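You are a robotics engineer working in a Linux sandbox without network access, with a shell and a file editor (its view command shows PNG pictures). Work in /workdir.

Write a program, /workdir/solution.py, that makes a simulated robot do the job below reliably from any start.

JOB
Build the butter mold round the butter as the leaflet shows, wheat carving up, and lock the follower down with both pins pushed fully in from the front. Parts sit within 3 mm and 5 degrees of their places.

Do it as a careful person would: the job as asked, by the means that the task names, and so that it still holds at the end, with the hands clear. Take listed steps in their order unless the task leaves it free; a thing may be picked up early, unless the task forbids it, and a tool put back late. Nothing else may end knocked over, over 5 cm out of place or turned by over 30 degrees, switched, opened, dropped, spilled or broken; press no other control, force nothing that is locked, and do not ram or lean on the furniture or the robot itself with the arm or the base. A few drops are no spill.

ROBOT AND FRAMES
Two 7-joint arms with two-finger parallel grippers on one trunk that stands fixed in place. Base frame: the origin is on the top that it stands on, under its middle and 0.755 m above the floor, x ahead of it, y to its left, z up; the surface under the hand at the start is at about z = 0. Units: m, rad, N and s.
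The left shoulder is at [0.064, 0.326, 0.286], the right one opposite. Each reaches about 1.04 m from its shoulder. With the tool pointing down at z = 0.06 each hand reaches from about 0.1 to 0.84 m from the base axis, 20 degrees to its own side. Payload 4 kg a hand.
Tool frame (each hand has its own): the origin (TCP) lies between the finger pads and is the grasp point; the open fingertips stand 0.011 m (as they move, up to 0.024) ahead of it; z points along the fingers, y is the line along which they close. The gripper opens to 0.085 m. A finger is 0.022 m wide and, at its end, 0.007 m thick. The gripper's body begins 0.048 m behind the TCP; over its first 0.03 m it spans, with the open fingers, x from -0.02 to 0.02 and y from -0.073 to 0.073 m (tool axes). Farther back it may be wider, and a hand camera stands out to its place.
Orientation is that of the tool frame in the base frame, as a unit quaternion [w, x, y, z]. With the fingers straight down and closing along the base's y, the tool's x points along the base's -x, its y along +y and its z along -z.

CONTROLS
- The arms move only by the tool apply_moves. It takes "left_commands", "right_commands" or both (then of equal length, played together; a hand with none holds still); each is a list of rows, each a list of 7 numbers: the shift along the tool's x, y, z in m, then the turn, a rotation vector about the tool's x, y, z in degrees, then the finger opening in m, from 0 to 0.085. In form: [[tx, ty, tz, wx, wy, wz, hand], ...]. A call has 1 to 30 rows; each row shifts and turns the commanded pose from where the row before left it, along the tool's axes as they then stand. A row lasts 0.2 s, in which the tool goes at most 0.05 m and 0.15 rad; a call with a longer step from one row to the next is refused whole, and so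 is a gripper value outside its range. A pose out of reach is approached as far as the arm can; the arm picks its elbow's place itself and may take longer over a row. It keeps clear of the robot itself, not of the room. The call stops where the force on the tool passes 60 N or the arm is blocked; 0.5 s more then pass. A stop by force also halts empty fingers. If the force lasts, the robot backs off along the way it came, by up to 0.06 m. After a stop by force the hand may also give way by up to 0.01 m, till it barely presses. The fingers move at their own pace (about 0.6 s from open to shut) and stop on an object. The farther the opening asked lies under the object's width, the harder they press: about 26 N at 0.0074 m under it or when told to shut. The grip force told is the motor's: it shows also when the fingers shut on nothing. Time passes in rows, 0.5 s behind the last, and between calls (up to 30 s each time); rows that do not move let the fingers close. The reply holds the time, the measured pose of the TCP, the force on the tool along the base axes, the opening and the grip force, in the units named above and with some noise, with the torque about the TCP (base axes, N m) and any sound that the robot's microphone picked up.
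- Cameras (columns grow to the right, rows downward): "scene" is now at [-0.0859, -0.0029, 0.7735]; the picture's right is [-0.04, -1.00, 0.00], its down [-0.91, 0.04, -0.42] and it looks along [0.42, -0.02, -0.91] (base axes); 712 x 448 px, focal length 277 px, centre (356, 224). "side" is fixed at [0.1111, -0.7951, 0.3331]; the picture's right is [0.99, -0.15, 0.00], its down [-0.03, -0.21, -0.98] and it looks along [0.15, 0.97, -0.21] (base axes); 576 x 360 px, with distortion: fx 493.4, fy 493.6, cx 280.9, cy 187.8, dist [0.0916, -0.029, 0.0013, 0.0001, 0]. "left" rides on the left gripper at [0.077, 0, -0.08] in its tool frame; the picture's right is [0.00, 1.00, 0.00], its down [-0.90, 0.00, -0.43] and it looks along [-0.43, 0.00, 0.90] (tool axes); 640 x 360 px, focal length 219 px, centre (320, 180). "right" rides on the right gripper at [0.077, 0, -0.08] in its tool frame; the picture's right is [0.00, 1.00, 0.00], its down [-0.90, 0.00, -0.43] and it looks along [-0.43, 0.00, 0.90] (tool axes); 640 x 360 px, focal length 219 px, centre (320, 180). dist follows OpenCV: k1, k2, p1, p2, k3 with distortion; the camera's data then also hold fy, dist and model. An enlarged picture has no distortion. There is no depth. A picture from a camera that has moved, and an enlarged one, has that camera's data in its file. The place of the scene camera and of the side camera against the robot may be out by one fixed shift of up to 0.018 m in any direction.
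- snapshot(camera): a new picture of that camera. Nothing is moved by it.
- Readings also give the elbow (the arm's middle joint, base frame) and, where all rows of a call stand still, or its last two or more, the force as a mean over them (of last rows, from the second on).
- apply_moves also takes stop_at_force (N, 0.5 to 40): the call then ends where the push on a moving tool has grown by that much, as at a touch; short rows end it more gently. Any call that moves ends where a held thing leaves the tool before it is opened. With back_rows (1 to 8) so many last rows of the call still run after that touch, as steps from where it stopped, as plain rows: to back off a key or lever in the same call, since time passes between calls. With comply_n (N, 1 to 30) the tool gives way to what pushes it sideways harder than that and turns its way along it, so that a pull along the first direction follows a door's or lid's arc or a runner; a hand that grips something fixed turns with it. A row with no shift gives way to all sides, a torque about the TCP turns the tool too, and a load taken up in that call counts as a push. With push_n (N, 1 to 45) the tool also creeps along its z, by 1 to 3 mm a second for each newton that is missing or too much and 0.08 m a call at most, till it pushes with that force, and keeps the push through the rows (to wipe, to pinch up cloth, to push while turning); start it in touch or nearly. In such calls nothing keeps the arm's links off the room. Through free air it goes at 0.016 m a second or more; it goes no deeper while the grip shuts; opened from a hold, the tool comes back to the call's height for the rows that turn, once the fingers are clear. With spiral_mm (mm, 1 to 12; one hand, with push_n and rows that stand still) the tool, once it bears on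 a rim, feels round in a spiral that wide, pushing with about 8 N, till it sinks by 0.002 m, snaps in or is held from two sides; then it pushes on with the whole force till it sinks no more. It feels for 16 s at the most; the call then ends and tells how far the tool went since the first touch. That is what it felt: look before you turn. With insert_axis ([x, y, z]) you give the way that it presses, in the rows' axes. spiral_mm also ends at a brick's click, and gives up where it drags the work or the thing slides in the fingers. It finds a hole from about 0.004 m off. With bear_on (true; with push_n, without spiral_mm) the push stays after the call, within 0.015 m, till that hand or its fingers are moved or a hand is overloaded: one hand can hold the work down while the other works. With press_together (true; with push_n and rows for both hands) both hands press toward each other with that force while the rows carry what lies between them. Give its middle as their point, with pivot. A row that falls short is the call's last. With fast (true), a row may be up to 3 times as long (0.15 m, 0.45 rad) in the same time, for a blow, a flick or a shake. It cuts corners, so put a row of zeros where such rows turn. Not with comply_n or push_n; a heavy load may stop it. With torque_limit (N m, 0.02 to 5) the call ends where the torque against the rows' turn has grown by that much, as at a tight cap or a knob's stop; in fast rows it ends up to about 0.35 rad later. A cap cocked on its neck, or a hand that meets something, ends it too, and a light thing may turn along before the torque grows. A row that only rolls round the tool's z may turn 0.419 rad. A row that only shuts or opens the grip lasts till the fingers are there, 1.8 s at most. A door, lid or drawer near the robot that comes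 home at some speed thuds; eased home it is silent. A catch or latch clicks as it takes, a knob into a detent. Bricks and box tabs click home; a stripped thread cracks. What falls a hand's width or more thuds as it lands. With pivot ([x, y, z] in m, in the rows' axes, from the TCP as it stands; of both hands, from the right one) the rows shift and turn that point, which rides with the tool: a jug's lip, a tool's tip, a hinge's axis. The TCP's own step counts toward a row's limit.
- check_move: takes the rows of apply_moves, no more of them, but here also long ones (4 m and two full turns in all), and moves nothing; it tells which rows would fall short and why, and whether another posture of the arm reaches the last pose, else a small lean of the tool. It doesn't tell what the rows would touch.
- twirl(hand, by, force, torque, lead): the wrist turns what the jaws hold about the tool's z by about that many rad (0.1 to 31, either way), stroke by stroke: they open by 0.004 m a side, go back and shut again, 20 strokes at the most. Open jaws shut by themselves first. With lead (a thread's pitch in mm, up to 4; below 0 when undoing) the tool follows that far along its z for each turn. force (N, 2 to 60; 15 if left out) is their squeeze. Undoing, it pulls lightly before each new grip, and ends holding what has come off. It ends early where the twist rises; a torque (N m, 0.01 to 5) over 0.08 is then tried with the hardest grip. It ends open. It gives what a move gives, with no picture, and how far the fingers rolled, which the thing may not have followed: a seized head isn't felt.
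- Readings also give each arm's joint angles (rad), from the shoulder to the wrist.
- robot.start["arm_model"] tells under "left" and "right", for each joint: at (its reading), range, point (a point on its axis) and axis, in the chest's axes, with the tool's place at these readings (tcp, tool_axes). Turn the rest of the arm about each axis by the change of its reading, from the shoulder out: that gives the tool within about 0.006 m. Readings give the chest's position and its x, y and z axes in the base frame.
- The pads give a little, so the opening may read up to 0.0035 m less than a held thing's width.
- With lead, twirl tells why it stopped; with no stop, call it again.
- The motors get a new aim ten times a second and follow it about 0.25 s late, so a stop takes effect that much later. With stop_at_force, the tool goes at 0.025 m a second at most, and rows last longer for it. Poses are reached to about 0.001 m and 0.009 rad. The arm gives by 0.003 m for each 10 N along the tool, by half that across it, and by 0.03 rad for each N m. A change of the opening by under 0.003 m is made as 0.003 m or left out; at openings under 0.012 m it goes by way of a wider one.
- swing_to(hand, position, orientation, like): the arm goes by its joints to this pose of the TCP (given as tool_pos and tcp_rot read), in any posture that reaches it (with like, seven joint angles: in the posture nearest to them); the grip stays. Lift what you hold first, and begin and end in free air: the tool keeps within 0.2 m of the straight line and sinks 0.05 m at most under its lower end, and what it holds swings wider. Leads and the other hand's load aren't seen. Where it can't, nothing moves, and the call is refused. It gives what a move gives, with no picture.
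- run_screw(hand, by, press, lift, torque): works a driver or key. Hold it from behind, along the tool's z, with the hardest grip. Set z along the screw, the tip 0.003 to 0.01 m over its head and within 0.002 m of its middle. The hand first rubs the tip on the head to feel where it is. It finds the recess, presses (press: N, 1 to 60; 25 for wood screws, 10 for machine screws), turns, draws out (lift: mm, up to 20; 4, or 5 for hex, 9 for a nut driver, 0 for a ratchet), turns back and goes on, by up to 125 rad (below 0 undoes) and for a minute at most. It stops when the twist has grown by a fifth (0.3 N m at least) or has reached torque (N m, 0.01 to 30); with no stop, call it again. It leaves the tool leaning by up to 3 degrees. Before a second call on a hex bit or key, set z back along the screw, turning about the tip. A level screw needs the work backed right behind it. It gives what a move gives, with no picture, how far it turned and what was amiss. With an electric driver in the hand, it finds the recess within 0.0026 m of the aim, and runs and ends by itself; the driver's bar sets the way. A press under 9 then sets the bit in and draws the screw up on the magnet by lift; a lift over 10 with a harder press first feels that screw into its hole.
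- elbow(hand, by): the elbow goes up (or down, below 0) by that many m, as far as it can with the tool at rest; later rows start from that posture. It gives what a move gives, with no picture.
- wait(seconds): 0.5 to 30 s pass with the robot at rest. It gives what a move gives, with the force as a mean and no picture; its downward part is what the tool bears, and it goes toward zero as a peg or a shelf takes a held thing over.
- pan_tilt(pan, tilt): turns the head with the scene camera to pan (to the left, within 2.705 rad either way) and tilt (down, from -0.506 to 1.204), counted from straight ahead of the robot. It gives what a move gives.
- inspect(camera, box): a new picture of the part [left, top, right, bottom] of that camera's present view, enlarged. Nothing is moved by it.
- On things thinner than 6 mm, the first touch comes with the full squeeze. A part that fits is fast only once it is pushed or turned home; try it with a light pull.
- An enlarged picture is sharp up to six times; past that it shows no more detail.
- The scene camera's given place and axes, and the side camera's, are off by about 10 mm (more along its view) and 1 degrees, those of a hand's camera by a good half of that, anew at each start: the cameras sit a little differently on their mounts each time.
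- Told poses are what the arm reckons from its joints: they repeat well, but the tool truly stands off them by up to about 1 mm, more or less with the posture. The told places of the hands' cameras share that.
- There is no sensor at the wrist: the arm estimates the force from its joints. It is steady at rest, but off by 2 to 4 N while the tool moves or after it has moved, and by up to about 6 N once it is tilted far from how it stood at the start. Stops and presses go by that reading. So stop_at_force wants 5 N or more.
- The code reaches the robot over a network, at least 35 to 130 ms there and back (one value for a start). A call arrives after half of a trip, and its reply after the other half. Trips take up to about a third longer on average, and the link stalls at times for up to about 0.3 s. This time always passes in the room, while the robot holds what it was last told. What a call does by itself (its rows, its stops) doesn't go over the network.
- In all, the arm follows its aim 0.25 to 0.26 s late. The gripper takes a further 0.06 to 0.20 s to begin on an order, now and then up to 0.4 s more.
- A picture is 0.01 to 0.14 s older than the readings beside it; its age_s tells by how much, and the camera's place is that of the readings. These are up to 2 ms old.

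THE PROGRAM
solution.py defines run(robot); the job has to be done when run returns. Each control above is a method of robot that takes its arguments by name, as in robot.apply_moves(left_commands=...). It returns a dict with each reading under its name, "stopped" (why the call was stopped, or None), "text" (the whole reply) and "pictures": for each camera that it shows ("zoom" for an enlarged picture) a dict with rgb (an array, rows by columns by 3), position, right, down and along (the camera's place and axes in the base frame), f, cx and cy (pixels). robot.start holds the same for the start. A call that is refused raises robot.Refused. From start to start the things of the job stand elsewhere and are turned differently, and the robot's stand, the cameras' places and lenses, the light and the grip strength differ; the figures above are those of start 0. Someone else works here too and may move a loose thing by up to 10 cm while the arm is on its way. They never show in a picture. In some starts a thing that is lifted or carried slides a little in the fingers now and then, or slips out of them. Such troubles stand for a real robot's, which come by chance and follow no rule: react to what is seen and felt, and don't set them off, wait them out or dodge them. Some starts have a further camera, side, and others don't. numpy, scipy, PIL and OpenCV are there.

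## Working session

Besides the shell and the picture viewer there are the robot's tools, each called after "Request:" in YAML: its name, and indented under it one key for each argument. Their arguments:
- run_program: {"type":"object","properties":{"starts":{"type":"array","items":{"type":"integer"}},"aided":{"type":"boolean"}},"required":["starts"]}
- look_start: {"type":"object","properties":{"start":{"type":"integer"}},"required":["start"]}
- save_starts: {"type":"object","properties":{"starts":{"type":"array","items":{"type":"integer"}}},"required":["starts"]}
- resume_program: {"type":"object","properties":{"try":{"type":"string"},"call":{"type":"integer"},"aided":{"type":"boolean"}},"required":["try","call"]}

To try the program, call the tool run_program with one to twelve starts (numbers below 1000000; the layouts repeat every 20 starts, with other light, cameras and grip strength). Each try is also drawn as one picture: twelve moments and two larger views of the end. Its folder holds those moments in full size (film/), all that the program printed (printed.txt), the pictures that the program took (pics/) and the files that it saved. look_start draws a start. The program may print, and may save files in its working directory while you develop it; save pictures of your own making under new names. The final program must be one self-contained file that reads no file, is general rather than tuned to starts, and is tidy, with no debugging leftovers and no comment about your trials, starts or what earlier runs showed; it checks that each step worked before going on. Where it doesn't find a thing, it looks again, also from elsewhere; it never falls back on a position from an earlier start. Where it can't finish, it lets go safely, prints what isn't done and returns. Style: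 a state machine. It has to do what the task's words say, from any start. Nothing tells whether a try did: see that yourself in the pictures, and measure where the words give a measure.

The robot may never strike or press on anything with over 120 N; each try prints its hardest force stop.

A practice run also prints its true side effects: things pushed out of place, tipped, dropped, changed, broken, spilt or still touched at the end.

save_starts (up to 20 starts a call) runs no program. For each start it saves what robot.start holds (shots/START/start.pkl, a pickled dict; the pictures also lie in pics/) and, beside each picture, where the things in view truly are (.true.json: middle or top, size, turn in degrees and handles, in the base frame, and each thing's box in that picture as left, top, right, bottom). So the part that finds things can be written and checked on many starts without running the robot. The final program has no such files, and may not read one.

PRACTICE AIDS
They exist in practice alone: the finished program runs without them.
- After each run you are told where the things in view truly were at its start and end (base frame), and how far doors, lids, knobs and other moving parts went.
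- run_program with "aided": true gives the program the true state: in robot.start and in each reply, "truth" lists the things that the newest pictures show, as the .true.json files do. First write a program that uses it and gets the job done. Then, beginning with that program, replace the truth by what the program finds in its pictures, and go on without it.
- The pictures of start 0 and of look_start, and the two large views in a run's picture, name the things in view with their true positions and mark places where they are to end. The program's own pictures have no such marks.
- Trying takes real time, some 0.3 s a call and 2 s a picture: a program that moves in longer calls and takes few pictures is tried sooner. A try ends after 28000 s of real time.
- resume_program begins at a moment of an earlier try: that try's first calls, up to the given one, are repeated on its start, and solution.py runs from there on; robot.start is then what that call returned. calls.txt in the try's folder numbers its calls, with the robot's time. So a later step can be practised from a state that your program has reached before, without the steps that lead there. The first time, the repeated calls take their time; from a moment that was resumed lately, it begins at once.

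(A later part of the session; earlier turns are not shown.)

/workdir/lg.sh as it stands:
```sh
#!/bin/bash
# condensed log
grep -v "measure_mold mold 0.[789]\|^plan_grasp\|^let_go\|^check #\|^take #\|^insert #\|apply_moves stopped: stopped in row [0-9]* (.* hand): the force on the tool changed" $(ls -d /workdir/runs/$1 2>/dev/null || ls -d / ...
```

```bash
cd /workdir; cat t45.py; cat src/c_kit.py
```

```text
from t6 import *
import types
def job_at(path):
    st=pickle.load(open(path,'rb')); robot=types.SimpleNamespace(start=st['start'],Refused=Exception)
    job=Job(robot); job.rig.readings=st['readings']; job.slab=st['slab']; job.placed={STEPS[k]:v for k,v in st['placed'].items()}; job.mold=mold_of(job.placed)
    job.loose=[Part(KINDS[k],p) for k,p in st['loose']]; job.stands=st['stands']; job.step=next((s for s in STEPS if s not in job.placed),None)
    return job
def states(run): return sorted(glob.glob(run+'/state*.pkl'),key=lambda f:int(f.split('state')[-1][:-4]))
if __name__=='__main__':
  for run in sorted(glob.glob('runs/04[69]_*')):
    S=states(run)
    if len(S)<4: continue
    job=job_at(S[3]); c=job.candidates()
    if not c: continue
    job.part=c[0]; out=[]
    G=list(job.grasps(job.rig.arms,BUTTER.grip))
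    for off in (0,10,20):
        g=min((g for g in G if abs(g.name[1])==off),key=lambda g:g.cost,default=None)
        if g:
            job.grasp=g; pts=apply(g.hold,cloud(hand_boxes(g.grip.opening),.008))
            out.append(f"{g.name[0][0]}{g.name[1:3]} c{g.cost:.2f} src{job.room(apply(job.part.pose@g.variant,pts),job.obstacles())*1e3:.1f} dst{clearance(apply(job.slab@g.place,pts),job.obstacles())*1e3:.1f} e{min(g.arm.ease(job.taking()),g.arm.ease(job.lining_up()[1])):.2f}")
    print(run[14:],' | '.join(out))


# ---------------------------------------------------------------- the kit and the leaflet's steps

BOARD_TOP, SLAB_TOP = 12 * MM, 38 * MM
BOARD_CORNERS = np.array([(-90, -320, -26), (160, -320, -26), (160, 320, -26), (-90, 320, -26)]) * MM   # from the slab


@dataclass(eq=False)
class Rest:
    """A way to lie on level ground: the poses over the ground, and the outline at its height."""
    poses: list
    plan: list
    top: float


@dataclass(eq=False)
class Grip:
    """A way to hold a part. In its axes the fingers close along y and the hand comes down z."""
    width: float
    tips: tuple                 # the heights of the fingertips, the best first, mm
    offsets: tuple = (0,)       # where along x it may be taken, mm
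    axes: np.ndarray = field(default_factory=shift)
    slack: float = 0.010        # how much wider the fingers come down

    @property
    def opening(self):
        return self.width + self.slack

    def hold(self, offset, tips, lean=0, yaw=0):
        """The tool's pose in the part's axes."""
        lowest = tips * MM + 0.011 * abs(np.sin(np.radians(lean)))
        return (self.axes @ shift(offset * MM, 0, lowest) @ turn('y', lean) @ turn('z', yaw)
                @ shift(z=fingertip(self.width)) @ DOWN)


@dataclass(eq=False)
class Kind:
    """A kind of part. Its origin is the middle of its underside (of a pin: of its axis), x along its length."""
    name: str
    shape: Shape
    tint: tuple
    rests: list                 # how it lies on level ground
    grip: Grip = None           # how it is held to be put in
    hover: float = 0.0          # how far over its place it is lined up
    press: float = 0.0          # how far past its place it is lowered, to feel the seat
    rescues: tuple = ()         # how else it may be picked up, to be handed to the other hand
    stand: np.ndarray = None    # the boxes of the rack or cradle that it comes in
    twins: tuple = (np.eye(4), HALF_TURN)       # turns that leave its look unchanged


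def upright(length, width, top):
    return Rest([np.eye(4)], [(0, length, width)], top * MM)


ACROSS, ON_FACE, ON_END, OVER = turn('z', 90), turn('x', -90), turn('y', 90), turn('x', 180)


def wall_rests(length):
    """Upright, or fallen on a face."""
    flat = [turn('z', yaw) @ shift(0, 0.034, 0.006) @ turn('x', 90) for yaw in (0, 180)]
    return [upright(length, 12, 68), Rest(flat, [(0, length, 68)], 12 * MM)]


def wall_rescues(length, offsets, ear_z, ear_width):
    """From a face, across the wall's height or by an ear beyond a slot; by its faces, from an end or from below."""
    half, ear_x = length / 2, (length - ear_width) / 2
    ears = [Grip(ear_width * MM, (-4, 0), (0, 5, -5), shift(x * MM, 0, ear_z * MM) @ ON_FACE @ ACROSS, 0.005)
            for x in (ear_x, -ear_x)]
    return (Grip(0.068, (-4, 0), offsets, shift(z=0.034) @ ON_FACE, 0.014), *ears,
            Grip(0.012, (half - 25, half - 12), (-18, 0, 18), shift(z=0.034) @ ON_END),
            Grip(0.012, (-20, -12), (0, 18, -18), OVER))


def plate_rescues(thickness):
    """By the faces of a plate that stands on a long edge or on an end."""
    middle = shift(z=thickness / 2)
    return (Grip(thickness, (10, 17), (38, -38), middle @ ON_FACE),
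            Grip(thickness, (32, 40), (0, 20, -20), middle @ ON_END @ ACROSS))


def rack(length):
    return box_grid(mirrored((-length / 2, length / 2, 7, 15, 0, 13), 1))


SLAB = Kind('slab', SLAB_SHAPE, None, [Rest([shift(z=26 * MM)], [(0, 132, 210), (0, 55, 101)], 26 * MM)])
BLOCK = Kind('wheat block', BLOCK_SHAPE, (0.32, 0.38), [upright(100, 54, 12)],
             Grip(0.054, (2, 6), (0, 12, -12, 24, -24, 33, -33)), hover=0.016, press=0.003,
             rescues=(Grip(0.054, (-10, -6), (30, -30, 39, -39), OVER), *plate_rescues(0.012)))
SHORT = Kind('end wall', SHORT_SHAPE, (0.50, 0.28), wall_rests(108), Grip(0.012, (36, 56), (0, 16, -16)),
             hover=0.018, press=0.003, rescues=wall_rescues(108, (45, -45), 53, 13.4), stand=rack(44))
LONG = Kind('side wall', LONG_SHAPE, (0.20, 0.25), wall_rests(180), Grip(0.012, (46, 57), (0, 20, -20)),
            hover=0.076, press=0.003, rescues=wall_rescues(180, (38, -38, 77, -77), 16, 26.1), stand=rack(72))
BUTTER = Kind('butter', BUTTER_SHAPE, (0.13, 0.46), [upright(93, 48, 20)],
              Grip(0.050, (3, 8), (0, 10, -10)), hover=0.056, press=-0.001)
FOLLOWER = Kind('follower', FOLLOWER_SHAPE, (0.50, 0.28), [upright(101, 55, 10)], Grip(0.024, (24,)),
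                hover=0.034, press=-0.001, rescues=(Grip(0.055, (-8,), (0, 30, -30), OVER), *plate_rescues(0.010)))
PIN_CRADLED, PIN_LYING = shift(z=0.018), shift(z=0.006) @ turn('y', 3.5)
PIN = Kind('pin', PIN_SHAPE, (0.20, 0.50), [Rest([PIN_CRADLED, PIN_LYING], [(-44, 20, 16), (10, 88, 6)], 0.014)],
           Grip(0.016, (-9, -5), (-50,)), hover=0.045, rescues=(Grip(0.0056, (-3.5, -2), (10, 22, 36), ON_FACE),),
           stand=box_grid([(-52, -42, -4, 4, -18, -8), (-21, -15, -8, 8, -18, 3), (26, 32, -8, 8, -18, 3)]),
           twins=tuple(turn('x', roll) for roll in range(0, 360, 30)))


@dataclass(eq=False)
class Step:
    """A part and its place, in the axes of the slab's top (x away from the robot)."""
    name: str
    kind: Kind
    place: np.ndarray


STEPS = [
    Step('the wheat block', BLOCK, ACROSS),
    Step('the right end wall', SHORT, shift(0, -0.057, -0.008)),
    Step('the left end wall', SHORT, shift(0, 0.057, -0.008)),
    Step('the butter', BUTTER, shift(z=0.012) @ ACROSS),
    Step('the back wall', LONG, shift(0.034, 0, -0.008) @ ACROSS),
    Step('the front wall', LONG, shift(-0.034, 0, -0.008) @ ACROSS),
    Step('the follower', FOLLOWER, shift(z=0.034) @ ACROSS),
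    Step('the left pin', PIN, shift(-0.006, 0.031, 0.049)),
    Step('the right pin', PIN, shift(-0.006, -0.031, 0.049)),
]
FENCE = box_grid([(295, 600, -800, 800, 0, 70), (345, 600, -800, 800, 0, 400)])     # before the leaflet, from the slab
SPARE_PLACE = shift(0.2, 0, -SLAB_TOP) @ ACROSS     # on the table behind the board
PIN_TRAVEL = 0.094      # from the tip just before the front wall to the head against it


def mold_of(steps):
    """The slab with the parts of these steps in their places."""
    walls = [(step.place, step.kind.shape) for step in steps if step.kind in (SHORT, LONG)]
    others = [(step.place, step.kind.shape) for step in steps if step.kind not in (SHORT, LONG)]
    return Kind('mold', joined([(np.eye(4), SLAB_SHAPE), *walls], others), None, SLAB.rests)
```

```bash
cd /workdir; ./lg.sh 050_start511 150 | sed -n '/^approach #307/,$p' | grep -v "back_to_disp\|measure_hold\|still_there\|search" | head -60;  echo; ./lg.sh 050_start512 150 | sed -n '/^approach #264/,$p' | grep -v "back_to_disp\|measure_hold\|still_there" | head -60; echo;  ./lg.sh 050_start508 150 | sed -n '/^approach #272/,/^carry/p' | grep -v "back_to_disp\|measure_hold\|still_there" | head -60; ./lg.sh 050_start519 150 | sed -n '/^approach #127/,/^carry/p' | cut -c1-200
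```

```text
approach #307 t=598.1 real=1033 ('left', -50, 0, 180, 2) 
 [81] approach pin 0.76 [186.2 -316.5 25.1] [-4.9 6.5 -0.] err [0.2 -1.5 -4.9] ( -90.0 tilt 90)
 move left False off [1.6 8.4 0.1] 0.9 [0.3, 1.2, -1.2] [1.37, 0.632, -0.093, 1.597, 0.014, 0.48, -1.454]
 move left False off [1.5 8.6 0.5] 0.9 [0.3, 1.1, -1.1] [1.368, 0.63, -0.093, 1.599, 0.014, 0.478, -1.454]
survey #311 t=609.7 real=1050 
 move left False off [-168.3 -754.6 -179.8] 86.4 [0.2, 1.1, -1.0] [1.368, 0.632, -0.093, 1.599, 0.014, 0.478, -1.452]
 check: left: row 1 (row 1: the arm would meet the other arm; short by 0.032 m and 0.0 rad; no clear posture reaches t
 check: left: row 8, 9, 10 (row 8: the arm would meet the other arm; short by 0.006 m and 0.035 rad; no clear posture 
 check: left: row 6, 7, 8 (row 6: the arm would meet the other arm; short by 0.088 m and 0.384 rad; no clear posture r
 check: left: row 4, 5 (row 4: the arm would meet the other arm; short by 0.012 m and 0.035 rad; no clear posture reac
find_part #324 t=625.9 real=1073 the right pin 
survey #348 t=871.0 real=1547 
 free_fit took 12
 [88] survey pin 0.22 [0.17, 0.0, 0.19, 0.27] [182.6 -32.4 103.2] [-92.1 3.5 0.] err [-26.4 5.6 17.2] ( -90.0 tilt 90)
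find_part #361 t=891.5 real=1581 the right pin 
 swing right [1.307, -0.658, 1.56, 1.702, 0.12, 1.62, -1.306] -> [-0.583, 0.227, 0.353, 1.682, -0.365, 1.737, -0.524]
 check: left: row 6, 7, 8, 9 (row 6: the arm would meet the other arm; short by 0.042 m and 0.0 rad; another posture o
 check: left: row 11, 12, 13 (row 11: the arm would meet the other arm; short by 0.101 m and 0.0 rad; another posture 
 check: left: row 8, 9, 10, 11, 12, 13 (row 8: the arm would meet the other arm; short by 0.034 m and 0.0 rad; another
approach #370 t=914.7 real=1631 ('left', -50, 20, 180, 2) 
 [95] approach pin 0.88 [181.9 -317. 24.4] [1.6 -1.6 0.] err [-4.1 -2. -5.6] ( -90.0 tilt 90)
 move left True off [1. -0. -0.4] 0.1 [-1.0, 1.9, 1.5] 
 [96] approach pin 0.83 [0.81, 0.86] [185.8 -313. 29.8] [1.1 -1.9 0.] err [-0.2 2. -0.2] ( -90.0 tilt 90)
 check: left: row 4, 5, 6, 7, 8, 9 (row 4: the arm would meet the other arm; short by 0.034 m and 0.0 rad; another pos
 check: left: row 7, 8, 9, 10, 11, 12, 13, 14 (row 7: the arm would meet the other arm; short by 0.004 m and 0.017 rad
 check: left: row 5, 6, 7, 8, 9, 10, 11 (row 5: the arm would meet the other arm; short by 0.076 m and 0.0 rad; anothe
 check: left: row 8 (row 8: the arm would meet the other arm; short by 0.008 m and 0.0 rad; another posture of the arm
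 check: left: row 7, 8, 9, 10, 11, 12, 13, 14 (row 7: the arm would meet the other arm; short by 0.068 m and 0.419 rad
 check: left: row 8, 9, 10, 11, 12, 13 (row 8: the arm would meet the other arm; short by 0.023 m and 0.0 rad; another
 check: left: row 4, 5, 6, 7, 8, 9 (row 4: the arm would meet the other arm; short by 0.034 m and 0.0 rad; another pos
 check: left: row 7, 8, 9, 10, 11, 12, 13, 14 (row 7: the arm would meet the other arm; short by 0.004 m and 0.017 rad
approach #386 t=947.8 real=1671 ('left', -50, 20, 180, 2) 
 [97] approach pin 0.86 [183.6 -316. 25.8] [1.1 -1.6 0.] err [-2.4 -1. -4.2] ( -90.0 tilt 90)
 move left True off [0.3 0. -0.] 0.1 [-0.7, 1.3, 0.1] 
 [98] approach pin 0.84 [0.81, 0.87] [185.9 -312.5 30.4] [1.8 -3. 0.] err [-0.1 2.5 0.4] ( -90.0 tilt 90)
 move left True off [0.2 -0.6 -0.4] 0.2 [-0.2, 2.2, 1.0] 
 [99] take pin 0.81 [186.6 -312.1 31.] [1.4 -2.4 0.] err [0.6 2.9 1.] ( -90.0 tilt 90)
carry #394 t=967.9 real=1689 (0.016, 44.2)
 [100] measure_mold mold 0.61 [215.8 -69.1 38.2] [0.1 0.1 -0.] err [0.8 0.9 0.2] ( -90.0 tilt 0)
 [102] measure_mold mold 0.67 [215.6 -69.4 38.1] [0.1 0.1 -0.] err [0.6 0.6 0.1] ( -90.0 tilt 0)
 move left True off [-0.5 0. -0.4] 0.2 [-3.0, 1.4, -0.6] 
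 move left True off [-0.5 -0. -0.4] 0.2 [-2.6, 1.0, -1.1] 
 [107] check pin 0.60 [0.57, 0.54] [192.9 -99.5 86.1] [0.6 -0.2 -0.] err [-0.1 1.5 0.1] ( -89.0 tilt 88)
push_pin #414 t=1006.1 real=1757 
 move left False off [-2.1 0. 0.] 0.3 [-5.4, 1.4, 0.6] 
 [109] check pin 0.70 [0.7, 0.72] [209.7 -99.7 86.2] [0.1 0.1 0.] err [0.7 1.3 0.2] ( -90.0 tilt 90)
finish #424 t=1024.4 real=1786 
scene [-6.5 6.8 -12.5 -0.4 0.5 -0.4] [-3.9 4.5]
left [-6. -4.7 -2.4 -0.1 -0. -0.8] [-5.5 4.5]
right [-7.4 -6.9 -0.8 0.3 0.5 0.6] [-2. 10.]
the wheat block [-0.2 -0.4 0.1 -0.5 0. -0.1]
the right end wall [-0.2 0.1 0.2 -0.2 -0.2 0.2]
the left end wall [-0.2 0.8 -0. 0.5 0.1 -0.1]
the butter [-0.4 -0.1 0.7 -0.1 1.4 0.2]
the back wall [0.3 -0.2 0.7 0.1 0. 0.1]
the front wall [-0. -0.5 0.1 -0.2 -0.1 0.1]
the follower [-1. -0.1 0. -0.2 -0.3 -0.7]
the left pin [0.3 0.3 -0.4 0. -0.1 -0.]
the right pin [0.2 -0.5 -0.8 0. -0.1 -0.]

approach #264 t=486.6 real=906 ('left', -50, 0, 180, 0) 
 [71] approach pin 0.52 [253.4 -142.2 25.4] [0.3 -1.2 -0.] err [17.4 -2.2 -4.6] ( -90.0 tilt 90)
 search pin 0.03 [(0.84, 236, -216, 31), (0.76, 236, -141, 31), (0.71, 226, -146, 7), (0.59, 250, -144, 17)]
 move left False off [-1.2 1.3 -1.4] 0.2 [-0.2, -1.3, -0.2] [-0.876, 0.225, -0.007, 1.676, -0.325, 1.707, -0.606]
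approach #271 t=510.7 real=927 ('left', -50, 0, 180, 0) 
 [72] approach pin 0.86 [235.3 -216.1 30.4] [0.7 -3.4 -0.] err [-0.7 -1.1 0.4] ( -90.0 tilt 90)
 search pin 0.03 [(0.86, 235, -216, 30), (0.84, 234, -140, 27), (0.7, 253, -216, 29), (0.66, 243, -138, 17)]
 move left True off [-1. -0.3 0.4] 0.4 [-1.2, 0.8, 0.3] 
 [73] approach pin 0.84 [0.83, 0.88] [235.4 -216. 30.7] [0.1 -1.1 0.] err [-0.6 -1. 0.7] ( -90.0 tilt 90)
 move left True off [-1.1 -0.3 0.4] 0.2 [-0.6, -0.8, -0.3] 
 [74] take pin 0.84 [234.9 -215.8 30.8] [-0.1 -1.1 0.] err [-1.1 -0.8 0.8] ( -90.0 tilt 90)
carry #279 t=527.5 real=948 (0.016, 39.1)
 move left True off [0.2 -0.8 -0.1] 0.2 [-2.5, -0.7, -0.7] 
 move left True off [-0.1 -0.9 -1.3] 0.3 [-2.2, 2.4, 0.6] 
 [82] check pin 0.73 [0.72, 0.69] [246.7 59.5 87.6] [0.6 -1.1 0.1] err [-0.3 -1.5 1.6] ( -90.0 tilt 89)
push_pin #299 t=559.2 real=1005 
 move left True off [-0.5 -0.7 0.3] 0.1 [-2.8, -0.4, 1.8] 
 [84] check pin 0.66 [0.6, 0.72] [259.2 59.4 87.] [-0.1 -0. 0.1] err [0.2 -0.6 1.] ( -90.0 tilt 90)
find_part #309 t=576.5 real=1031 the right pin 
 search pin 0.22 [(0.76, 253, -142, 31), (0.74, 237, -142, 29)]
approach #314 t=588.0 real=1064 ('left', -50, 20, 180, 0) 
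 [86] approach pin 0.70 [254.5 -141.2 29.2] [0.6 -1.6 0.] err [18.5 -1.2 -0.8] ( -90.0 tilt 90)
 search pin 0.03 [(0.71, 222, -146, 7), (0.7, 241, -144, 15), (0.65, 258, -144, 17), (0.64, 229, -144, 16)]
approach #319 t=610.7 real=1087 ('left', -50, -20, 180, 0) 
 [87] approach pin 0.53 [223.2 -145.2 2.7] [-1.6 3.2 0.] err [-12.8 -5.2 -27.3] ( -90.0 tilt 90)
 search pin 0.03 [(0.76, 235, -141, 28), (0.74, 233, -144, 10), (0.71, 253, -145, 4), (0.68, 244, -145, 6)]
approach #324 t=625.9 real=1109 ('left', -50, 20, 180, 0) 
 [88] approach pin 0.77 [234.1 -141.7 27.] [0.6 -3.1 -0.] err [-1.9 -1.7 -3.] ( -90.0 tilt 90)
 search pin 0.03 [(0.77, 225, -147, 6), (0.77, 229, -144, 15), (0.65, 244, -144, 18), (0.6, 239, -144, 15)]
 move left True off [0.5 0.3 1.] 0.4 [-1.2, -0.6, -1.0] 
 [89] approach pin 0.75 [0.66, 0.84] [236.9 -140.7 31.6] [0.1 -0.4 0.] err [0.9 -0.7 1.6] ( -90.0 tilt 90)
 move left True off [0.6 0.3 -0.2] 0.3 [-0.2, -0.3, 0.5] 
 [90] take pin 0.84 [237.5 -140.8 32.1] [0.2 -0.2 0.] err [1.5 -0.8 2.1] ( -90.0 tilt 90)
carry #332 t=643.3 real=1132 (0.016, 39.0)
 move left True off [0. 0. -0.4] 0.3 [-1.6, 0.0, -1.8] 
 move left True off [-0.5 -0.4 0.2] 0.5 [-1.6, 1.2, -1.2] 
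 [98] check pin 0.55 [0.53, 0.55] [241. -2.4 86.5] [0.1 -0.3 0.1] err [-1. -0.4 0.5] ( -89.0 tilt 88)
push_pin #352 t=673.4 real=1201 
 move left True off [-0.5 -0.7 0.1] 0.2 [-2.6, -1.2, 0.8] 
 [100] check pin 0.61 [0.6, 0.61] [259.1 -3.1 86.7] [-0. -0. 0.1] err [0.1 -0.1 0.7] ( -90.0 tilt 90)
finish #362 t=691.4 real=1228 
 [109] check pin 0.62 [0.54, 0.24] [259.3 -1.6 85.7] [0.8 0.3 0.1] err [0.3 1.4 -0.3] ( -90.0 tilt 90)
finish #370 t=710.3 real=1253 
 [118] check pin 0.67 [0.58, 0.27] [259.1 -3.2 86.3] [0.3 0.3 0.1] err [0.1 -0.2 0.3] ( -90.0 tilt 90)
finish #376 t=725.7 real=1272 
scene [-2.6 12. 3.5 0.8 0.1 -0.] [0.5 10.6]
left [4. 1.3 0.8 0.1 -0.3 0.6] [8.1 15.1]
right [6.1 -0.3 5.9 -0.3 -0.1 0.1] [7.6 13.9]
the wheat block [-0.2 0.3 0.1 0.2 0. -0.1]
the right end wall [-0.6 -0.2 0.1 -0.4 -0.2 0.2]
the left end wall [-0.7 0.1 0. -0. 0.6 0.1]
the butter [-0.9 -0.1 0.8 -0.1 0.8 0.2]
the back wall [0.5 0.3 0.5 0.2 0.1 -0.]
the front wall [0.8 -0.1 0.1 -0.1 0.2 -0.]
the follower [0.2 0.1 -0.2 -0.1 0.2 0.2]
the left pin [0.7 -0.6 -0.8 -0. -0.1 -0.2]
the right pin [0.5 -1. -1.1 0. 0.2 0.2]

approach #272 t=508.6 real=921 ('left', -50, 0, 180, 0) 
 [71] approach pin 0.54 [239.6 -142.4 15.4] [-0.3 -0.7 -0.] err [3.6 -2.4 -14.6] ( -90.0 tilt 90)
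 search pin 0.03 [(0.83, 230, -222, 19), (0.79, 234, -140, 30), (0.68, 226, -144, 8), (0.67, 236, -143, 14)]
approach #277 t=531.1 real=943 ('left', -50, 0, 180, 2) 
 [72] approach pin 0.53 [254.6 -214.1 30.4] [-1.6 2.5 0.] err [18.6 0.9 0.4] ( -90.0 tilt 90)
 search pin 0.03 [(0.7, 230, -141, 23), (0.64, 223, -143, 10)]
approach #282 t=544.7 real=967 ('left', -50, 20, 180, 0) 
 [73] approach pin 0.81 [230.3 -141.3 23.8] [0.2 -2.6 0.] err [-5.7 -1.3 -6.2] ( -90.0 tilt 90)
 search pin 0.03 [(0.78, 227, -143, 17), (0.75, 223, -146, 7), (0.62, 232, -218, 28)]
 move left True off [0.3 -0.2 0.8] 0.2 [0.0, -0.5, 1.5] 
 [74] approach pin 0.76 [0.7, 0.83] [234.8 -139.3 31.8] [0. -0.9 0.] err [-1.2 0.7 1.8] ( -90.0 tilt 90)
 move left True off [0.5 0.3 0.4] 0.2 [-0.1, -1.7, 1.0] 
 [75] take pin 0.84 [236.4 -139.3 32.1] [0. -0.6 -0.] err [0.4 0.7 2.1] ( -90.0 tilt 90)
carry #290 t=561.8 real=989 (0.0159, 40.2)
approach #127 t=280.6 real=574 ('left', 10, 0, 0, 0) 
 [33] approach butter 0.93 [337.3 44.2 11.2] [90. 0. 0.] err [-0.7 -0.8 -0.8] ( -90.0 tilt 0)
 search butter 0.03 [(0.91, 338, 44, 12), (0.81, 350, 44, 12), (0.69, 333, 45, 0), (0.68, 338, 33, 12)]
 move left True off [-0.1 0.2 -0.4] 0.2 [-0.5, 0.6, 0.4] 
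 [34] approach butter 0.40 [0.97, 0.02] [337.3 44.2 11.2] [90. 0. 0.] err [-7.7 -80.8 -0.8] ( -92.0 tilt 0)
survey #132 t=294.0 real=590 
 search butter 0.12 [(0.96, 345, 124, 12), (0.69, 350, 128, 0)]
 search butter 0.12 []
 free_fit took 8
 [35] survey butter 0.83 [0.93, 0.4, 0.67, 0.99] [344.6 123.8 12.5] [88.2 0.7 -0.3] err [-0.5 -1.1 0.5] ( -92.0 tilt 0)
find_part #147 t=322.3 real=628 the butter 
 [36] back_to_displaced end wall 0.86 [214.3 -78.2 29.9] [-0. -0.6 0.2] err [-1.1 -1.3 -0.1] ( 0.0 tilt 0)
 [37] back_to_displaced end wall 0.83 [213.4 35.2 29.6] [-179.9 0.2 -0.1] err [-1.7 -1.9 -0.4] ( 0.0 tilt 0)
 search pin 0.22 [(0.76, 185, -267, 29), (0.74, 185, -192, 28), (0.72, 199, -191, 30), (0.66, 201, -266, 31)]
approach #151 t=332.8 real=656 ('left', 0, 0, 0, 0) 
 [38] approach butter 0.94 [344.6 123.9 11.9] [88.2 0. 0.] err [-0.4 -1.1 -0.1] ( -92.0 tilt 0)
 move left True off [0. 0.2 -0.9] 0.0 [0.4, 1.3, 0.6] 
 [39] approach butter 0.96 [0.99, 0.99] [344.6 124. 11.8] [88.2 0. 0.] err [-0.4 -1. -0.2] ( -92.0 tilt 0)
 move left True off [-0.3 -0. -0.9] 0.2 [0.8, 0.5, 0.1] 
 [40] take butter 0.99 [344.4 124.2 12.] [88.1 0.2 -0.1] err [-0.7 -0.8 0.] ( -92.0 tilt 0)
 pinch 54.1>54.1:0.1 50.7>50.9:0.1 53.3>54.1:0.0 49.9>49.9:0.5 52.8>53.1:0.0 49.4>49.6:0.8 52.5>52.5:0.1 49.1>49.9:0.6 52.4>52.8:0.1 49.0>49.6:0.6 52.
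carry #220 t=429.1 real=767 (0.0488, 1.5)
```

```bash
cd /workdir; cat src/b_vision.py; cat t6.py
```

```text
# ---------------------------------------------------------------- pictures

# Brightness and two colour differences; the latter weigh more, as shadows and gloss barely change them.
OPPONENT = np.array([[0.4, 0.4, 0.4], [2, -2, 0], [0, 2, -2]], np.float32).T


def tint_of(colours):
    """A colour without its brightness: log of red over green, and of green over blue."""
    return -np.diff(np.log(colours + 0.02), axis=-1)


class View:
    """A picture with its camera's pose; `mount` corrects the told pose, in the camera's axes."""

    def __init__(self, picture, mount=np.eye(4), covers=(), grey=(0.0, 0.0)):
        axes = np.stack([picture['right'], picture['down'], picture['along']], 1)
        self.pose = frame(picture['position'], Rotation.from_matrix(axes).as_matrix()) @ mount
        self.f, self.centre = picture['f'], np.array([picture['cx'], picture['cy']]) - 0.5
        self.image = cv2.GaussianBlur(picture['rgb'].astype(np.float32) / 255, (0, 0), 0.7)
        self.covers, self.grey = list(covers), grey

    @property
    def eye(self):
        return self.pose[:3, 3]

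    def pixels(self, local):
        return self.centre + self.f * local[..., :2] / np.maximum(local[..., 2:], 1e-4)

    def project(self, points):
        return self.pixels((points - self.eye) @ self.pose[:3, :3])

    def sample(self, pixels, image=None):
        flat = np.clip(pixels, -9999, 9999).astype(np.float32).reshape(len(pixels), -1, 2)
        values = cv2.remap(self.image if image is None else image, flat[..., 0], flat[..., 1],
                           cv2.INTER_LINEAR, borderMode=cv2.BORDER_REPLICATE)
        return values.reshape(*pixels.shape[:-1], -1)

    def in_frame(self, pixels):
        return ((pixels > 3) & (pixels < np.array(self.image.shape[1::-1]) - 4)).all(-1)

    def shows(self, points, solids=()):
        """Which points lie in the picture with nothing known in front of them."""
        shown = self.in_frame(self.project(points))
        for pose, boxes in [*self.covers, *solids]:
            if shown.any():
                shown[shown] = ~hidden(apply(inv(pose), points[shown]), apply(inv(pose), self.eye), boxes)
        return shown

    def outline(self, shape, pose, solids=()):
        """The shape's edge points that should show: their places, directions and normals in the picture."""
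        points, ways = shape.outline(apply(inv(pose), self.eye))
        shown = self.shows(apply(pose, points), solids)
        points, ways = points[shown], ways[shown]
        along = unit(self.project(apply(pose, points + 1e-4 * ways)) - self.project(apply(pose, points)))
        return points, ways, along[:, ::-1] * [1, -1]

    def pixels_per_m(self, pose):
        return self.f / np.linalg.norm(pose[:3, 3] - self.eye)

    def likeness(self, colours, tint):
        """How well colours match a tint (0 to 1), allowing for the camera's cast and for paler or deeper shades."""
        if tint is None:
            return np.ones(colours.shape[:-1])
        seen = tint_of(colours) - self.grey
        depth = np.clip(seen @ tint / np.dot(tint, tint), 0.6, 1.5)
        return np.exp(-0.5 * (((seen - depth[..., None] * tint) / 0.08) ** 2).sum(-1))

    def yellows(self, tint):
        """A copy that only shows, in that tint, where the picture is yellow: brass without its gloss."""
        red, green, blue = np.moveaxis(self.image * np.exp([-self.grey[0], 0, self.grey[1]]), -1, 0)
        yellow = (green - blue - 0.45 * np.maximum(red - green, 0)) / (0.05 + np.minimum(green, 0.25)) / 0.45
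        yellow = cv2.morphologyEx(np.clip(yellow, 0, 1), cv2.MORPH_CLOSE, np.ones((5, 5)))
        view = copy.copy(self)
        view.image = (0.3 + yellow[..., None] * (0.6 * np.exp([tint[0], 0, -tint[1]]) - 0.3)).astype(np.float32)
        view.grey = (0.0, 0.0)
        return view

    def nearest_edges(self, pixels, normals, reach):
        """Look for an edge along each normal: how far off it lies, and how clear it is (0 to 1)."""
        offsets = np.arange(-np.ceil(reach) - 2, np.ceil(reach) + 3)
        across = offsets[:, None, None] * normals[:, None, None]
        along = np.arange(-2, 3)[:, None] * (normals[:, ::-1] * [1, -1])[:, None, None]
        profile = self.sample(pixels[:, None, None] + across + along).mean(2)
        slope = np.linalg.norm((profile[:, 2:] - profile[:, :-2]) @ OPPONENT, axis=-1) / 2
        contrast = (slope / (0.1 + profile[:, 1:-1].mean(-1)))[:, 1:-1]
        before, peak, after = slope[:, :-2], slope[:, 1:-1], slope[:, 2:]
        places = offsets[2:-2] + 0.5 * (before - after) / np.minimum(before - 2 * peak + after, -1e-9)
        merit = ((peak > before) & (peak >= after) & (contrast > 0.012)) * np.sqrt(contrast)
        merit *= np.exp(-0.5 * np.minimum((places / (0.6 * reach)) ** 2, 50))
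        best = np.arange(len(pixels)), merit.argmax(1)
        return np.clip(places[best], -reach - 1, reach + 1), (merit[best] > 0) * np.minimum(contrast[best] / 0.05, 1)


def fit(shape, pose, views, doubt, reach, solids=(), mount_doubt=np.zeros(6)):
    """Move a shape onto the edges in the pictures, from up to `reach` (m) away.

    `doubt` and `mount_doubt` say how far the shape, and the views' common camera on its mount,
    may be off. Gives the shape's pose and corrects the views.
    """
    scale = np.r_[doubt, mount_doubt]
    free = np.flatnonzero(scale)
    cameras, state = [view.pose for view in views], np.zeros(12)

    def placed(values):
        return pose @ twist(values[:6] * scale[:6]), twist(values[6:] * scale[6:])

    for width in np.geomspace(reach, 0.8 * MM, 6):
        current, matches = placed(state)[0], []
        for view, camera in zip(views, cameras):
            points, _, normals = view.outline(shape, current, solids)
            if len(points) > 4:
                span = np.clip(width * view.pixels_per_m(current), 2.5, 40)
                pixels = view.project(apply(current, points))
                offsets, clear = view.nearest_edges(pixels, normals, span)
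                matches.append((view, inv(camera), points, normals, pixels + offsets[:, None] * normals, clear, span))
        if not matches:
            break
        clear = np.concatenate([match[5] for match in matches])
        spans = np.concatenate([np.full(len(match[2]), match[6]) for match in matches])

        def misses(values):
            thing, mount = placed(values)
            return np.concatenate([
                ((found - view.pixels(apply(inv(mount) @ camera @ thing, points))) * normals).sum(1)
                for view, camera, points, normals, found, _, _ in matches])

        miss = misses(state)
        slopes = np.stack([(miss - misses(state + 1e-3 * np.eye(12)[k])) / 1e-3 for k in free], 1)
        for softness in (0.6, 0.4, 0.25, 0.2, 0.2):
            weights = clear / (1 + (miss / (softness * spans)) ** 2) ** 2 / (0.5 * spans) ** 2
            step = np.linalg.solve(slopes.T @ (slopes * weights[:, None]) + np.eye(len(free)),
                                   slopes.T @ (weights * miss) - state[free])
            state[free] += step
            miss = miss - slopes @ step
        for view, camera in zip(views, cameras):
            view.pose = camera @ placed(state)[1]
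    return placed(state)[0]


def support(shape, pose, views, solids=()):
    """How well the pictures bear out the shape's edges (0 to 1), in each of its three directions."""
    totals, counts = np.zeros(3), np.zeros(3)
    for view in views:
        points, ways, normals = view.outline(shape, pose, solids)
        if len(points):
            span = max(1.2, 0.8 * MM * view.pixels_per_m(pose))
            offsets, clear = view.nearest_edges(view.project(apply(pose, points)), normals, span)
            totals += np.bincount(np.abs(ways).argmax(1), clear * np.exp(-0.5 * (offsets / span) ** 2), 3)
            counts += np.bincount(np.abs(ways).argmax(1), minlength=3)
    if counts.sum() < 20:
        return 0.0
    return np.exp(np.average(np.log((totals + 0.5) / (counts + 0.5)), weights=np.sqrt(counts)))


def spot(view, plan, height, tint, middle, extent, count):
    """The likeliest places, around a middle, of a level outline of that height and tint.

    The outline is a row of rectangles (x of the middle, length, width), in mm.
    """
    cell, plan = 1.5 * MM, np.array(plan) * MM
    radius = np.hypot(np.abs(plan[:, 0]) + plan[:, 1] / 2, plan[:, 2] / 2).max()
    xs, ys = (np.arange(-half - radius, half + radius, cell) for half in extent)
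    grid = np.stack(np.meshgrid(middle[0] + xs, middle[1] + ys, [height], indexing='ij'), -1)[:, :, 0]
    pixels = view.project(grid)
    blur = max(0.3, 0.4 * cell * view.pixels_per_m(shift(*middle[:2], height)))
    level = view.sample(pixels, cv2.GaussianBlur(view.image, (0, 0), blur))
    shown = view.in_frame(pixels).astype(np.float32)
    tinted = (view.likeness(level, tint) * shown).astype(np.float32)
    slopes = np.stack(np.gradient(level @ OPPONENT, axis=(0, 1))) * (shown / (0.1 + level.mean(-1)))[..., None]
    tensor = np.einsum('ixyc,jxyc->ijxy', slopes, slopes)
    reach = int(radius / cell) + 2
    cells = np.stack(np.mgrid[-reach:reach + 1, -reach:reach + 1], -1)[:, :, None] * cell

    def mean_over(image, masks):
        means = [cv2.filter2D(image, -1, (mask / mask.sum()).astype(np.float32), borderType=cv2.BORDER_CONSTANT)
                 for mask in np.moveaxis(masks, -1, 0)]
        return np.mean(means, axis=0)

    yaws, scores = np.arange(0, 360 if plan[:, 0].any() else 180, 3), []
    for yaw in yaws:
        axes = turn('z', yaw)[:2, :2].astype(np.float32)
        beyond = np.abs(cells @ axes - plan[:, :2] * [1, 0]) - plan[:, 1:] / 2
        steep = np.sqrt(np.abs(np.einsum('ia,ja,ijxy->axy', axes, axes, tensor)))
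        score = mean_over(tinted, (beyond < 0).all(-1))
        for a in (0, 1):
            lines = cv2.dilate(np.clip((steep[a] - steep[1 - a]) / 0.08, 0, 1), np.ones((3, 3)))
            score *= 0.15 + mean_over(lines, (np.abs(beyond[..., a]) < 0.75 * cell) & (beyond[..., 1 - a] < 0))
        scores.append(score)
    best, turns, places = np.max(scores, 0), yaws[np.argmax(scores, 0)], []
    least = 0.3 * best.max()
    while len(places) < count and best.max() > least:
        i, j = np.unravel_index(best.argmax(), best.shape)
        places.append(shift(*grid[i, j, :2]) @ turn('z', turns[i, j]))
        best[max(0, i - 6):i + 7, max(0, j - 6):j + 7] = 0
    return places


def tinted_space(views, tint, grid, board, solids):
    """How far (0 to 1) each point of a grid has the tint in all the views that show it, two at least.

    Beyond the board's corners a tint counts for less, where the table has it too.
    """
    values = []
    for view in views:
        tinted = view.likeness(view.image, tint).astype(np.float32)
        table = cv2.fillConvexPoly(np.ones_like(tinted), view.project(board).astype(np.int32), 0) > 0
        tinted[table] = np.minimum(tinted[table], max(0.4, 1 - 2 * np.median(np.r_[0, tinted[table]])))
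        values.append(view.sample(view.project(grid), cv2.GaussianBlur(tinted, (0, 0), 0.8))[..., 0])
    values, space = np.array(values), np.zeros(grid.shape[:-1])
    likely = (values > 0.25).sum(0) >= 2
    shown = np.array([view.shows(grid[likely], solids) for view in views])
    space[likely] = (shown.sum(0) >= 2) * np.prod((values[:, likely] + 0.02) ** shown, 0) ** (1 / shown.sum(0).clip(1))
    return space


def hunt(shape, tint, views, middle, board, solids, count=40):
    """Poses around a middle, turned any way, in which a shape just fills the space of its tint; the best first."""
    cell, corner, random = 3 * MM, np.array([middle[0] - 0.19, middle[1] - 0.19, 0]), np.random.default_rng(0)
    grid = corner + cell * np.moveaxis(np.indices((128, 128, 52)), 0, -1)
    space = tinted_space(views, tint, grid, board, solids)
    weights = ndimage.gaussian_filter(np.maximum(space - 0.45, 0), 2).ravel() ** 2 + 1e-12
    inside, outside = random.choice(cloud(shape.boxes), 100), random.choice(shape.halo, 80)
    points, signs = np.vstack([inside, outside]), np.r_[np.full(100, 1 / 100), np.full(80, -0.6 / 80)]
    centre = inside.mean(0)

    def scores(places, turns):
        spots = places[:, None] + (points - centre) @ turns.as_matrix().swapaxes(1, 2)
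        return ndimage.map_coordinates(space, np.moveaxis(spots - corner, -1, 0) / cell, order=1) @ signs

    places = random.choice(grid.reshape(-1, 3), 12 * count, p=weights / weights.sum())
    turns = Rotation.from_quat(random.normal(size=(len(places), 4)))
    for number, stride in zip(np.geomspace(len(places), count, 40).astype(int), np.geomspace(1, 0.05, 40)):
        strides = stride * np.linspace(0, 1, 30).repeat(len(places))[:, None]
        tried = np.tile(np.arange(len(places)), 30)
        places = places[tried] + 0.02 * strides * random.normal(size=(len(tried), 3))
        turns = turns[tried] * Rotation.from_rotvec(0.6 * strides * random.normal(size=(len(tried), 3)))
        score = scores(places, turns).reshape(30, -1)
        best = (score.argmax(0) * score.shape[1] + np.arange(score.shape[1]))[np.argsort(-score.max(0))[:number]]
        places, turns = places[best], turns[best]
    return [frame(place, turned) @ shift(*-centre) for place, turned in zip(places, turns.as_matrix())]


def belief(shape, tint, pose, views, solids=()):
    """How sure it is (0 to 1) that a thing of that shape and tint is at that pose."""
    points, likeness = apply(pose, shape.core), []
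    for view in views:
        shown = view.shows(points, solids)
        if shown.any():
            likeness += list(view.likeness(view.sample(view.project(points[shown])), tint))
    return support(shape, pose, views, solids) * min(1.0, np.sum(likeness) / max(len(likeness), 10) / 0.7)


def lone_belief(shape, tint, pose, views, solids=()):
    """The belief in a thing that lies by itself: less, as far as its tint goes on past its outline."""
    rim, spill = apply(pose, cloud(shape.bulk + [-3 * MM, 3 * MM], 0.008)), []
    for view in views if tint else ():
        beside = view.shows(rim + 0.15 * unit(rim - view.eye), [*solids, (pose, shape.bulk + [-1.5 * MM, 1.5 * MM])])
        if beside.any():
            spill += list(view.likeness(view.sample(view.project(rim[beside])), tint))
    return belief(shape, tint, pose, views, solids) * (1 - 0.3 * np.sum(spill) / max(len(spill), 10))
import pickle,glob,json,sys,time
for f in ('a_geom','b_vision','c_kit','d_robot','e_job'): exec(compile(open(f'/workdir/src/{f}.py').read(),f,'exec'))
from mont import mont
np.set_printoptions(precision=2,suppress=True,linewidth=200)
K6=np.array([1e3,1e3,1e3,57.296,57.296,57.296])
KINDS={k.name:k for k in (SLAB,BLOCK,SHORT,LONG,BUTTER,FOLLOWER,PIN)}
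def unpack(d):
    rgb=cv2.imdecode(d['png'],1); P=d['pose']
    v=View(dict(rgb=rgb,position=P[:3,3],right=P[:3,0],down=P[:3,1],along=P[:3,2],f=d['f'],cx=d['centre'][0]+.5,cy=d['centre'][1]+.5),covers=d['covers'],grey=d['grey']); v.raw=rgb
    return v
def load(run,n):
    d=pickle.load(open(glob.glob(f'/workdir/runs/{run}*/fit{n}.pkl')[0],'rb')); d['views']=[unpack(v) for v in d['views']]; d['kind']=KINDS[d['kind']]; return d
def draw(view,items,k=1,gain=1.2,solids=(),crop=None):
    im=cv2.resize(np.clip(view.raw[...,::-1].astype(float)*gain,0,255).astype(np.uint8),None,fx=k,fy=k,interpolation=cv2.INTER_CUBIC)
    for i,(shape,T) in enumerate(items):
        P,_,_=view.outline(shape,T,solids)
        for u in view.project(apply(T,P)): cv2.circle(im,tuple(np.round((u+0.5)*k-0.5).astype(int).tolist()),1 if k>1 else 0,[(0,255,0),(255,0,255),(255,255,0)][i%3],-1)
    return im
def ptxt(pose):
    e = Rotation.from_matrix(pose[:3, :3]).as_euler('ZYX', degrees=True)
    return f'{pose[:3, 3] * 1000} {e}'
def show(run,ns,name,k=1):
    ims=[]
    for n in ns:
        d=load(run,n)
        for v in d['views']: ims.append(draw(v,[(d['kind'].shape,d['pose'])],k,solids=d['solids']))
    H=max(i.shape[0] for i in ims); W=max(i.shape[1] for i in ims); c=2 if len(ims)>1 else 1; r=(len(ims)+c-1)//c
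    out=np.zeros((r*H,c*W,3),np.uint8)
    for i,im in enumerate(ims): out[i//c*H:i//c*H+im.shape[0],i%c*W:i%c*W+im.shape[1]]=im
    cv2.imwrite(f'/workdir/v/{name}.png',out)
```

```bash
cd /workdir; cat src/a_geom.py
```

```text
"""Builds the butter mold round the butter, and locks the follower down with the two pins.

Each part is a small model of boxes and edges that is fitted to the cameras' pictures. `Job` is the state
machine. After learning how the cameras sit, it goes through the leaflet's steps, each by the states

    find_part -> plan_grasp -> approach -> take -> carry -> insert -> let_go -> check (-> push_pin)

A part that was moved or has slipped out is looked for from all sides (survey), and is passed from hand to
hand if it lies the wrong way up (hand_over).
"""

import copy
import itertools
from dataclasses import dataclass, field, replace

import cv2
import numpy as np
from scipy import ndimage
from scipy.optimize import least_squares
from scipy.spatial.distance import cdist
from scipy.spatial.transform import Rotation

MM = 0.001


# ---------------------------------------------------------------- poses (4 x 4 matrices)

def unit(v):
    v = np.asarray(v, float)
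    return v / np.maximum(np.linalg.norm(v, axis=-1, keepdims=True), 1e-12)


def frame(position=(0, 0, 0), rotation=np.eye(3)):
    pose = np.eye(4)
    pose[:3, :3], pose[:3, 3] = rotation, position
    return pose


def shift(x=0.0, y=0.0, z=0.0):
    return frame((x, y, z))


def turn(axis, degrees):
    return frame(rotation=Rotation.from_euler(axis, degrees, degrees=True).as_matrix())


def twist(v):
    """The pose for a shift v[:3] and a rotation vector v[3:]."""
    return frame(v[:3], Rotation.from_rotvec(v[3:]).as_matrix())


def untwist(pose):
    return np.r_[pose[:3, 3], Rotation.from_matrix(pose[:3, :3]).as_rotvec()]


def inv(pose):
    return frame(-pose[:3, :3].T @ pose[:3, 3], pose[:3, :3].T)


def apply(pose, points):
    return np.asarray(points) @ pose[:3, :3].T + pose[:3, 3]


def at_height(pose, z):
    return shift(z=z - pose[2, 3]) @ pose


def apart(a, b):
    """Distance (m) and angle (degrees) between two poses."""
    step = untwist(inv(a) @ b)
    return np.linalg.norm(step[:3]), np.degrees(np.linalg.norm(step[3:]))


def spread(x, y, z, about_x, about_y, about_z):
    """An uncertainty of a pose, given in mm and degrees."""
    return np.r_[np.array([x, y, z]) * MM, np.radians([about_x, about_y, about_z])]


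UP = np.array([0.0, 0.0, 1.0])
DOWN = turn('y', 180)
HALF_TURN = turn('z', 180)


# ---------------------------------------------------------------- shapes (given in mm)

def box_grid(boxes):
    """Boxes (x0, x1, y0, y1, z0, z1) in mm as an array of ranges in m."""
    return np.sort(np.array(boxes, float).reshape(-1, 3, 2), axis=-1) * MM


def mirrored(box, axis):
    other = list(box)
    other[2 * axis:2 * axis + 2] = -box[2 * axis + 1], -box[2 * axis]
    return [box, tuple(other)]


def carve(solid, cuts=()):
    """Cut boxes out of a box. Gives what is left as boxes, and its outer edges."""
    boxes = box_grid([solid, *cuts])
    grid = [np.unique(boxes[:, axis]) for axis in range(3)]
    middles = np.stack(np.meshgrid(*[(g[1:] + g[:-1]) / 2 for g in grid], indexing='ij'), -1)
    within = [((middles > box[:, 0]) & (middles < box[:, 1])).all(-1) for box in boxes]
    full = within[0] & (np.sum(within, axis=0) == 1)
    cells = [[grid[axis][i:i + 2] for axis, i in enumerate(cell)] for cell in np.argwhere(full)]
    edges = []
    for a in range(3):
        b, c = (a + 1) % 3, (a + 2) % 3
        filled = np.pad(full, 1).transpose(a, b, c)[1:-1].astype(int)
        around = filled[:, 1:, 1:] + filled[:, :-1, 1:] + filled[:, 1:, :-1] + filled[:, :-1, :-1]
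        for j, k in itertools.product(range(len(grid[b])), range(len(grid[c]))):
            for ends in np.flatnonzero(np.diff(np.r_[0, around[:, j, k] == 1, 0])).reshape(-1, 2):
                edge = np.zeros((2, 3))
                edge[:, a], edge[:, b], edge[:, c] = grid[a][ends], grid[b][j], grid[c][k]
                edges.append(edge)
    return np.array(cells), np.array(edges)


def circle(middle, axis, radius, sides=24):
    """The corners of a circle, the first one twice."""
    u = unit(np.cross(axis, [0.3, 0.5, 0.8]))
    angles = np.linspace(0, 2 * np.pi, sides + 1)[:, None]
    return middle + radius * (np.cos(angles) * u + np.sin(angles) * np.cross(unit(axis), u))


def chain(corners):
    """The edges from each corner to the next."""
    return list(zip(corners[:-1], corners[1:]))


def cloud(boxes, step=0.006, edges_only=False):
    """Points on the faces of boxes, or on their edges only."""
    points = []
    for box in boxes:
        lines = [np.linspace(low, high, 2 + int((high - low) / step)) for low, high in box]
        grid = np.stack(np.meshgrid(*lines, indexing='ij'), -1).reshape(-1, 3)
        points.append(grid[(np.isclose(grid, box[:, 0]) | np.isclose(grid, box[:, 1])).sum(1) > edges_only])
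    return np.vstack(points)


def hidden(points, eye, boxes):
    """Which points have one of the boxes between them and the eye."""
    rays = (eye - points).T
    length = np.linalg.norm(rays, axis=0)
    rays = np.where(np.abs(rays) < 1e-9, 1e-9, rays) / length
    behind = np.ones(len(points), bool)
    for some in (np.stack([boxes[..., 0].min(0), boxes[..., 1].max(0)], -1)[None], boxes):      # their hull first
        low, high = (some.T[..., None] - points.T[:, None, behind]) / rays[:, None, behind]
        enters, leaves = np.minimum(low, high).max(0), np.maximum(low, high).min(0)
        behind[behind] = ((leaves > np.maximum(enters, 0.6 * MM) + 1e-5) & (enters < length[behind])).any(0)
    return behind


def clearance(points, solids):
    """The least distance from points to solids, each a pose and boxes; below 0 if inside."""
    least = np.inf
    for pose, boxes in solids:
        local = apply(inv(pose), points)
        near = ((local > boxes[..., 0].min(0) - 0.02) & (local < boxes[..., 1].max(0) + 0.02)).all(1)
        out = np.abs(local[near, None] - boxes.mean(-1)) - np.diff(boxes)[..., 0] / 2
        distance = np.linalg.norm(np.maximum(out, 0), axis=-1) + np.minimum(out.max(-1), 0)
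        least = min(least, distance.min(initial=0.02))
    return least


class Shape:
    """A thing as boxes within it, boxes around it (its bulk), and its straight and curved edges."""

    def __init__(self, boxes, edges=(), curved=lambda eye: [], bulk=None):
        self.boxes, self.edges, self.curved = boxes, np.reshape(edges, (-1, 2, 3)), curved
        self.bulk = boxes if bulk is None else box_grid(bulk)
        self.corners = cloud(self.bulk, 1.0)
        inner = boxes.mean(-1, keepdims=True) + 0.7 * (boxes - boxes.mean(-1, keepdims=True))
        self.core = cloud(inner, 0.008)
        halo = cloud(self.bulk + [-4 * MM, 4 * MM], 0.008, edges_only=True)
        self.halo = halo[[clearance(point[None], [(np.eye(4), self.bulk)]) > 5 * MM for point in halo]]

    def outline(self, eye, step=2.5 * MM):
        """Points on the edges in sight from the eye, and the edges' directions there."""
        edges = np.vstack([self.edges, np.reshape(self.curved(eye), (-1, 2, 3))])
        runs = edges[:, 1] - edges[:, 0]
        counts = np.maximum(1, (np.linalg.norm(runs, axis=1) / step).astype(int))
        which = np.repeat(np.arange(len(edges)), counts)
        shares = np.concatenate([np.arange(1, n + 1) / (n + 1) for n in counts])
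        points = edges[which, 0] + shares[:, None] * runs[which]
        seen = ~hidden(points, eye, self.boxes)
        return points[seen], unit(runs[which])[seen]


def flanks(eye, a, b, radius_a, radius_b):
    """The two lines that bound a cylinder or cone from a to b, seen from the eye."""
    side = unit(np.cross(b - a, a - eye))
    return [(a + s * radius_a * side, b + s * radius_b * side) for s in (1, -1)]


def slab_shape():
    grooves = mirrored((27.4, 40.8, -90.9, 90.9, -8, 0), 0) + mirrored((-54.9, 54.9, 50.5, 63.8, -8, 0), 1)
    boxes, edges = carve((-66, 66, -105, 105, -26, 0), grooves)
    return Shape(boxes, edges[(edges[..., 2] == 0).all(1)])


def butter_shape(width=50.0):
    radius, half = 4 * MM, width / 2
    (core,), edges = carve((-43.5, 43.5, 4 - half, half - 4, 4, 18))

    def curved(eye):
        lines = [(a, line) for a, b in edges for line in flanks(eye, a, b, radius, radius)]
        return [line for a, line in lines if ((line[0] - a) * (a - core.mean(-1)) > -1e-12).all()]

    within = box_grid([(-46, 46, 1.5 - half, half - 1.5, 1.5, 20.5)])
    return Shape(within, curved=curved, bulk=[(-47.5, 47.5, -25, 25, 0, 22)])


def follower_shape():
    plate, edges = carve((-50.5, 50.5, -27.5, 27.5, 0, 10))
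    foot, stem_low, stem_high, knob_low, knob_high = np.outer([10, 16, 30, 37, 48], [0, 0, MM])
    knob = np.vstack([circle(middle, foot, 7 * MM, 36) for middle in (knob_low, knob_high)])

    def curved(eye):
        outward = circle(0, knob.mean(0) - eye, 5 * MM, 36)
        return (chain(knob[(outward @ knob.T).argmax(1)] + outward)
                + flanks(eye, stem_low, stem_high, 7.5 * MM, 7.5 * MM))

    within = box_grid([(-5, 5, -5, 5, 10, 36), (-10.5, 10.5, -5, 5, 36, 49), (-5, 5, -10.5, 10.5, 36, 49)])
    return Shape(np.vstack([plate, within]), [*edges, *chain(circle(foot, foot, 10.3 * MM))], curved,
                 bulk=[(-50.5, 50.5, -27.5, 27.5, 0, 10), (-12, 12, -12, 12, 10, 54)])


def pin_shape():
    end, neck, taper, tip = np.outer([-54, -34, 48, 54], [MM, 0, 0])
    head, shaft, point = 7.7 * MM, 2.8 * MM, 1.3 * MM

    def curved(eye):
        return (flanks(eye, end, neck, head, head) + flanks(eye, neck, taper, shaft, shaft)
                + flanks(eye, taper, tip, shaft, point))

    within = box_grid([(x0, x1, -r, r, -r, r) for x0, x1, r in ((-54, -34, 5.4), (-34, 49, 1.9), (49, 54, 0.9))])
    rims = chain(circle(end, tip, head)) + chain(circle(neck, tip, head)) + chain(circle(tip, tip, point, 12))
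    return Shape(within, rims, curved, bulk=[(-54, -34, -8, 8, -8, 8), (-34, 54, -3, 3, -3, 3)])


def joined(outlined, others):
    """One shape from (pose, shape) pairs that stand square to each other; the others only hide edges."""
    boxes = [np.sort(apply(pose, shape.boxes.swapaxes(1, 2)).swapaxes(1, 2)) for pose, shape in outlined + others]
    return Shape(np.vstack(boxes), np.vstack([apply(pose, shape.edges) for pose, shape in outlined]))


SLAB_SHAPE = slab_shape()
BLOCK_SHAPE = Shape(*carve((-50, 50, -27, 27, 0, 12)))
SHORT_SHAPE = Shape(*carve((-54, 54, -6, 6, 0, 68), mirrored((27.4, 40.6, -6, 6, 34, 68), 0)))
LONG_SHAPE = Shape(*carve((-90, 90, -6, 6, 0, 68), mirrored((50.5, 63.9, -6, 6, 0, 34.5), 0)))
BUTTER_SHAPE, FOLLOWER_SHAPE, PIN_SHAPE = butter_shape(), follower_shape(), pin_shape()
```

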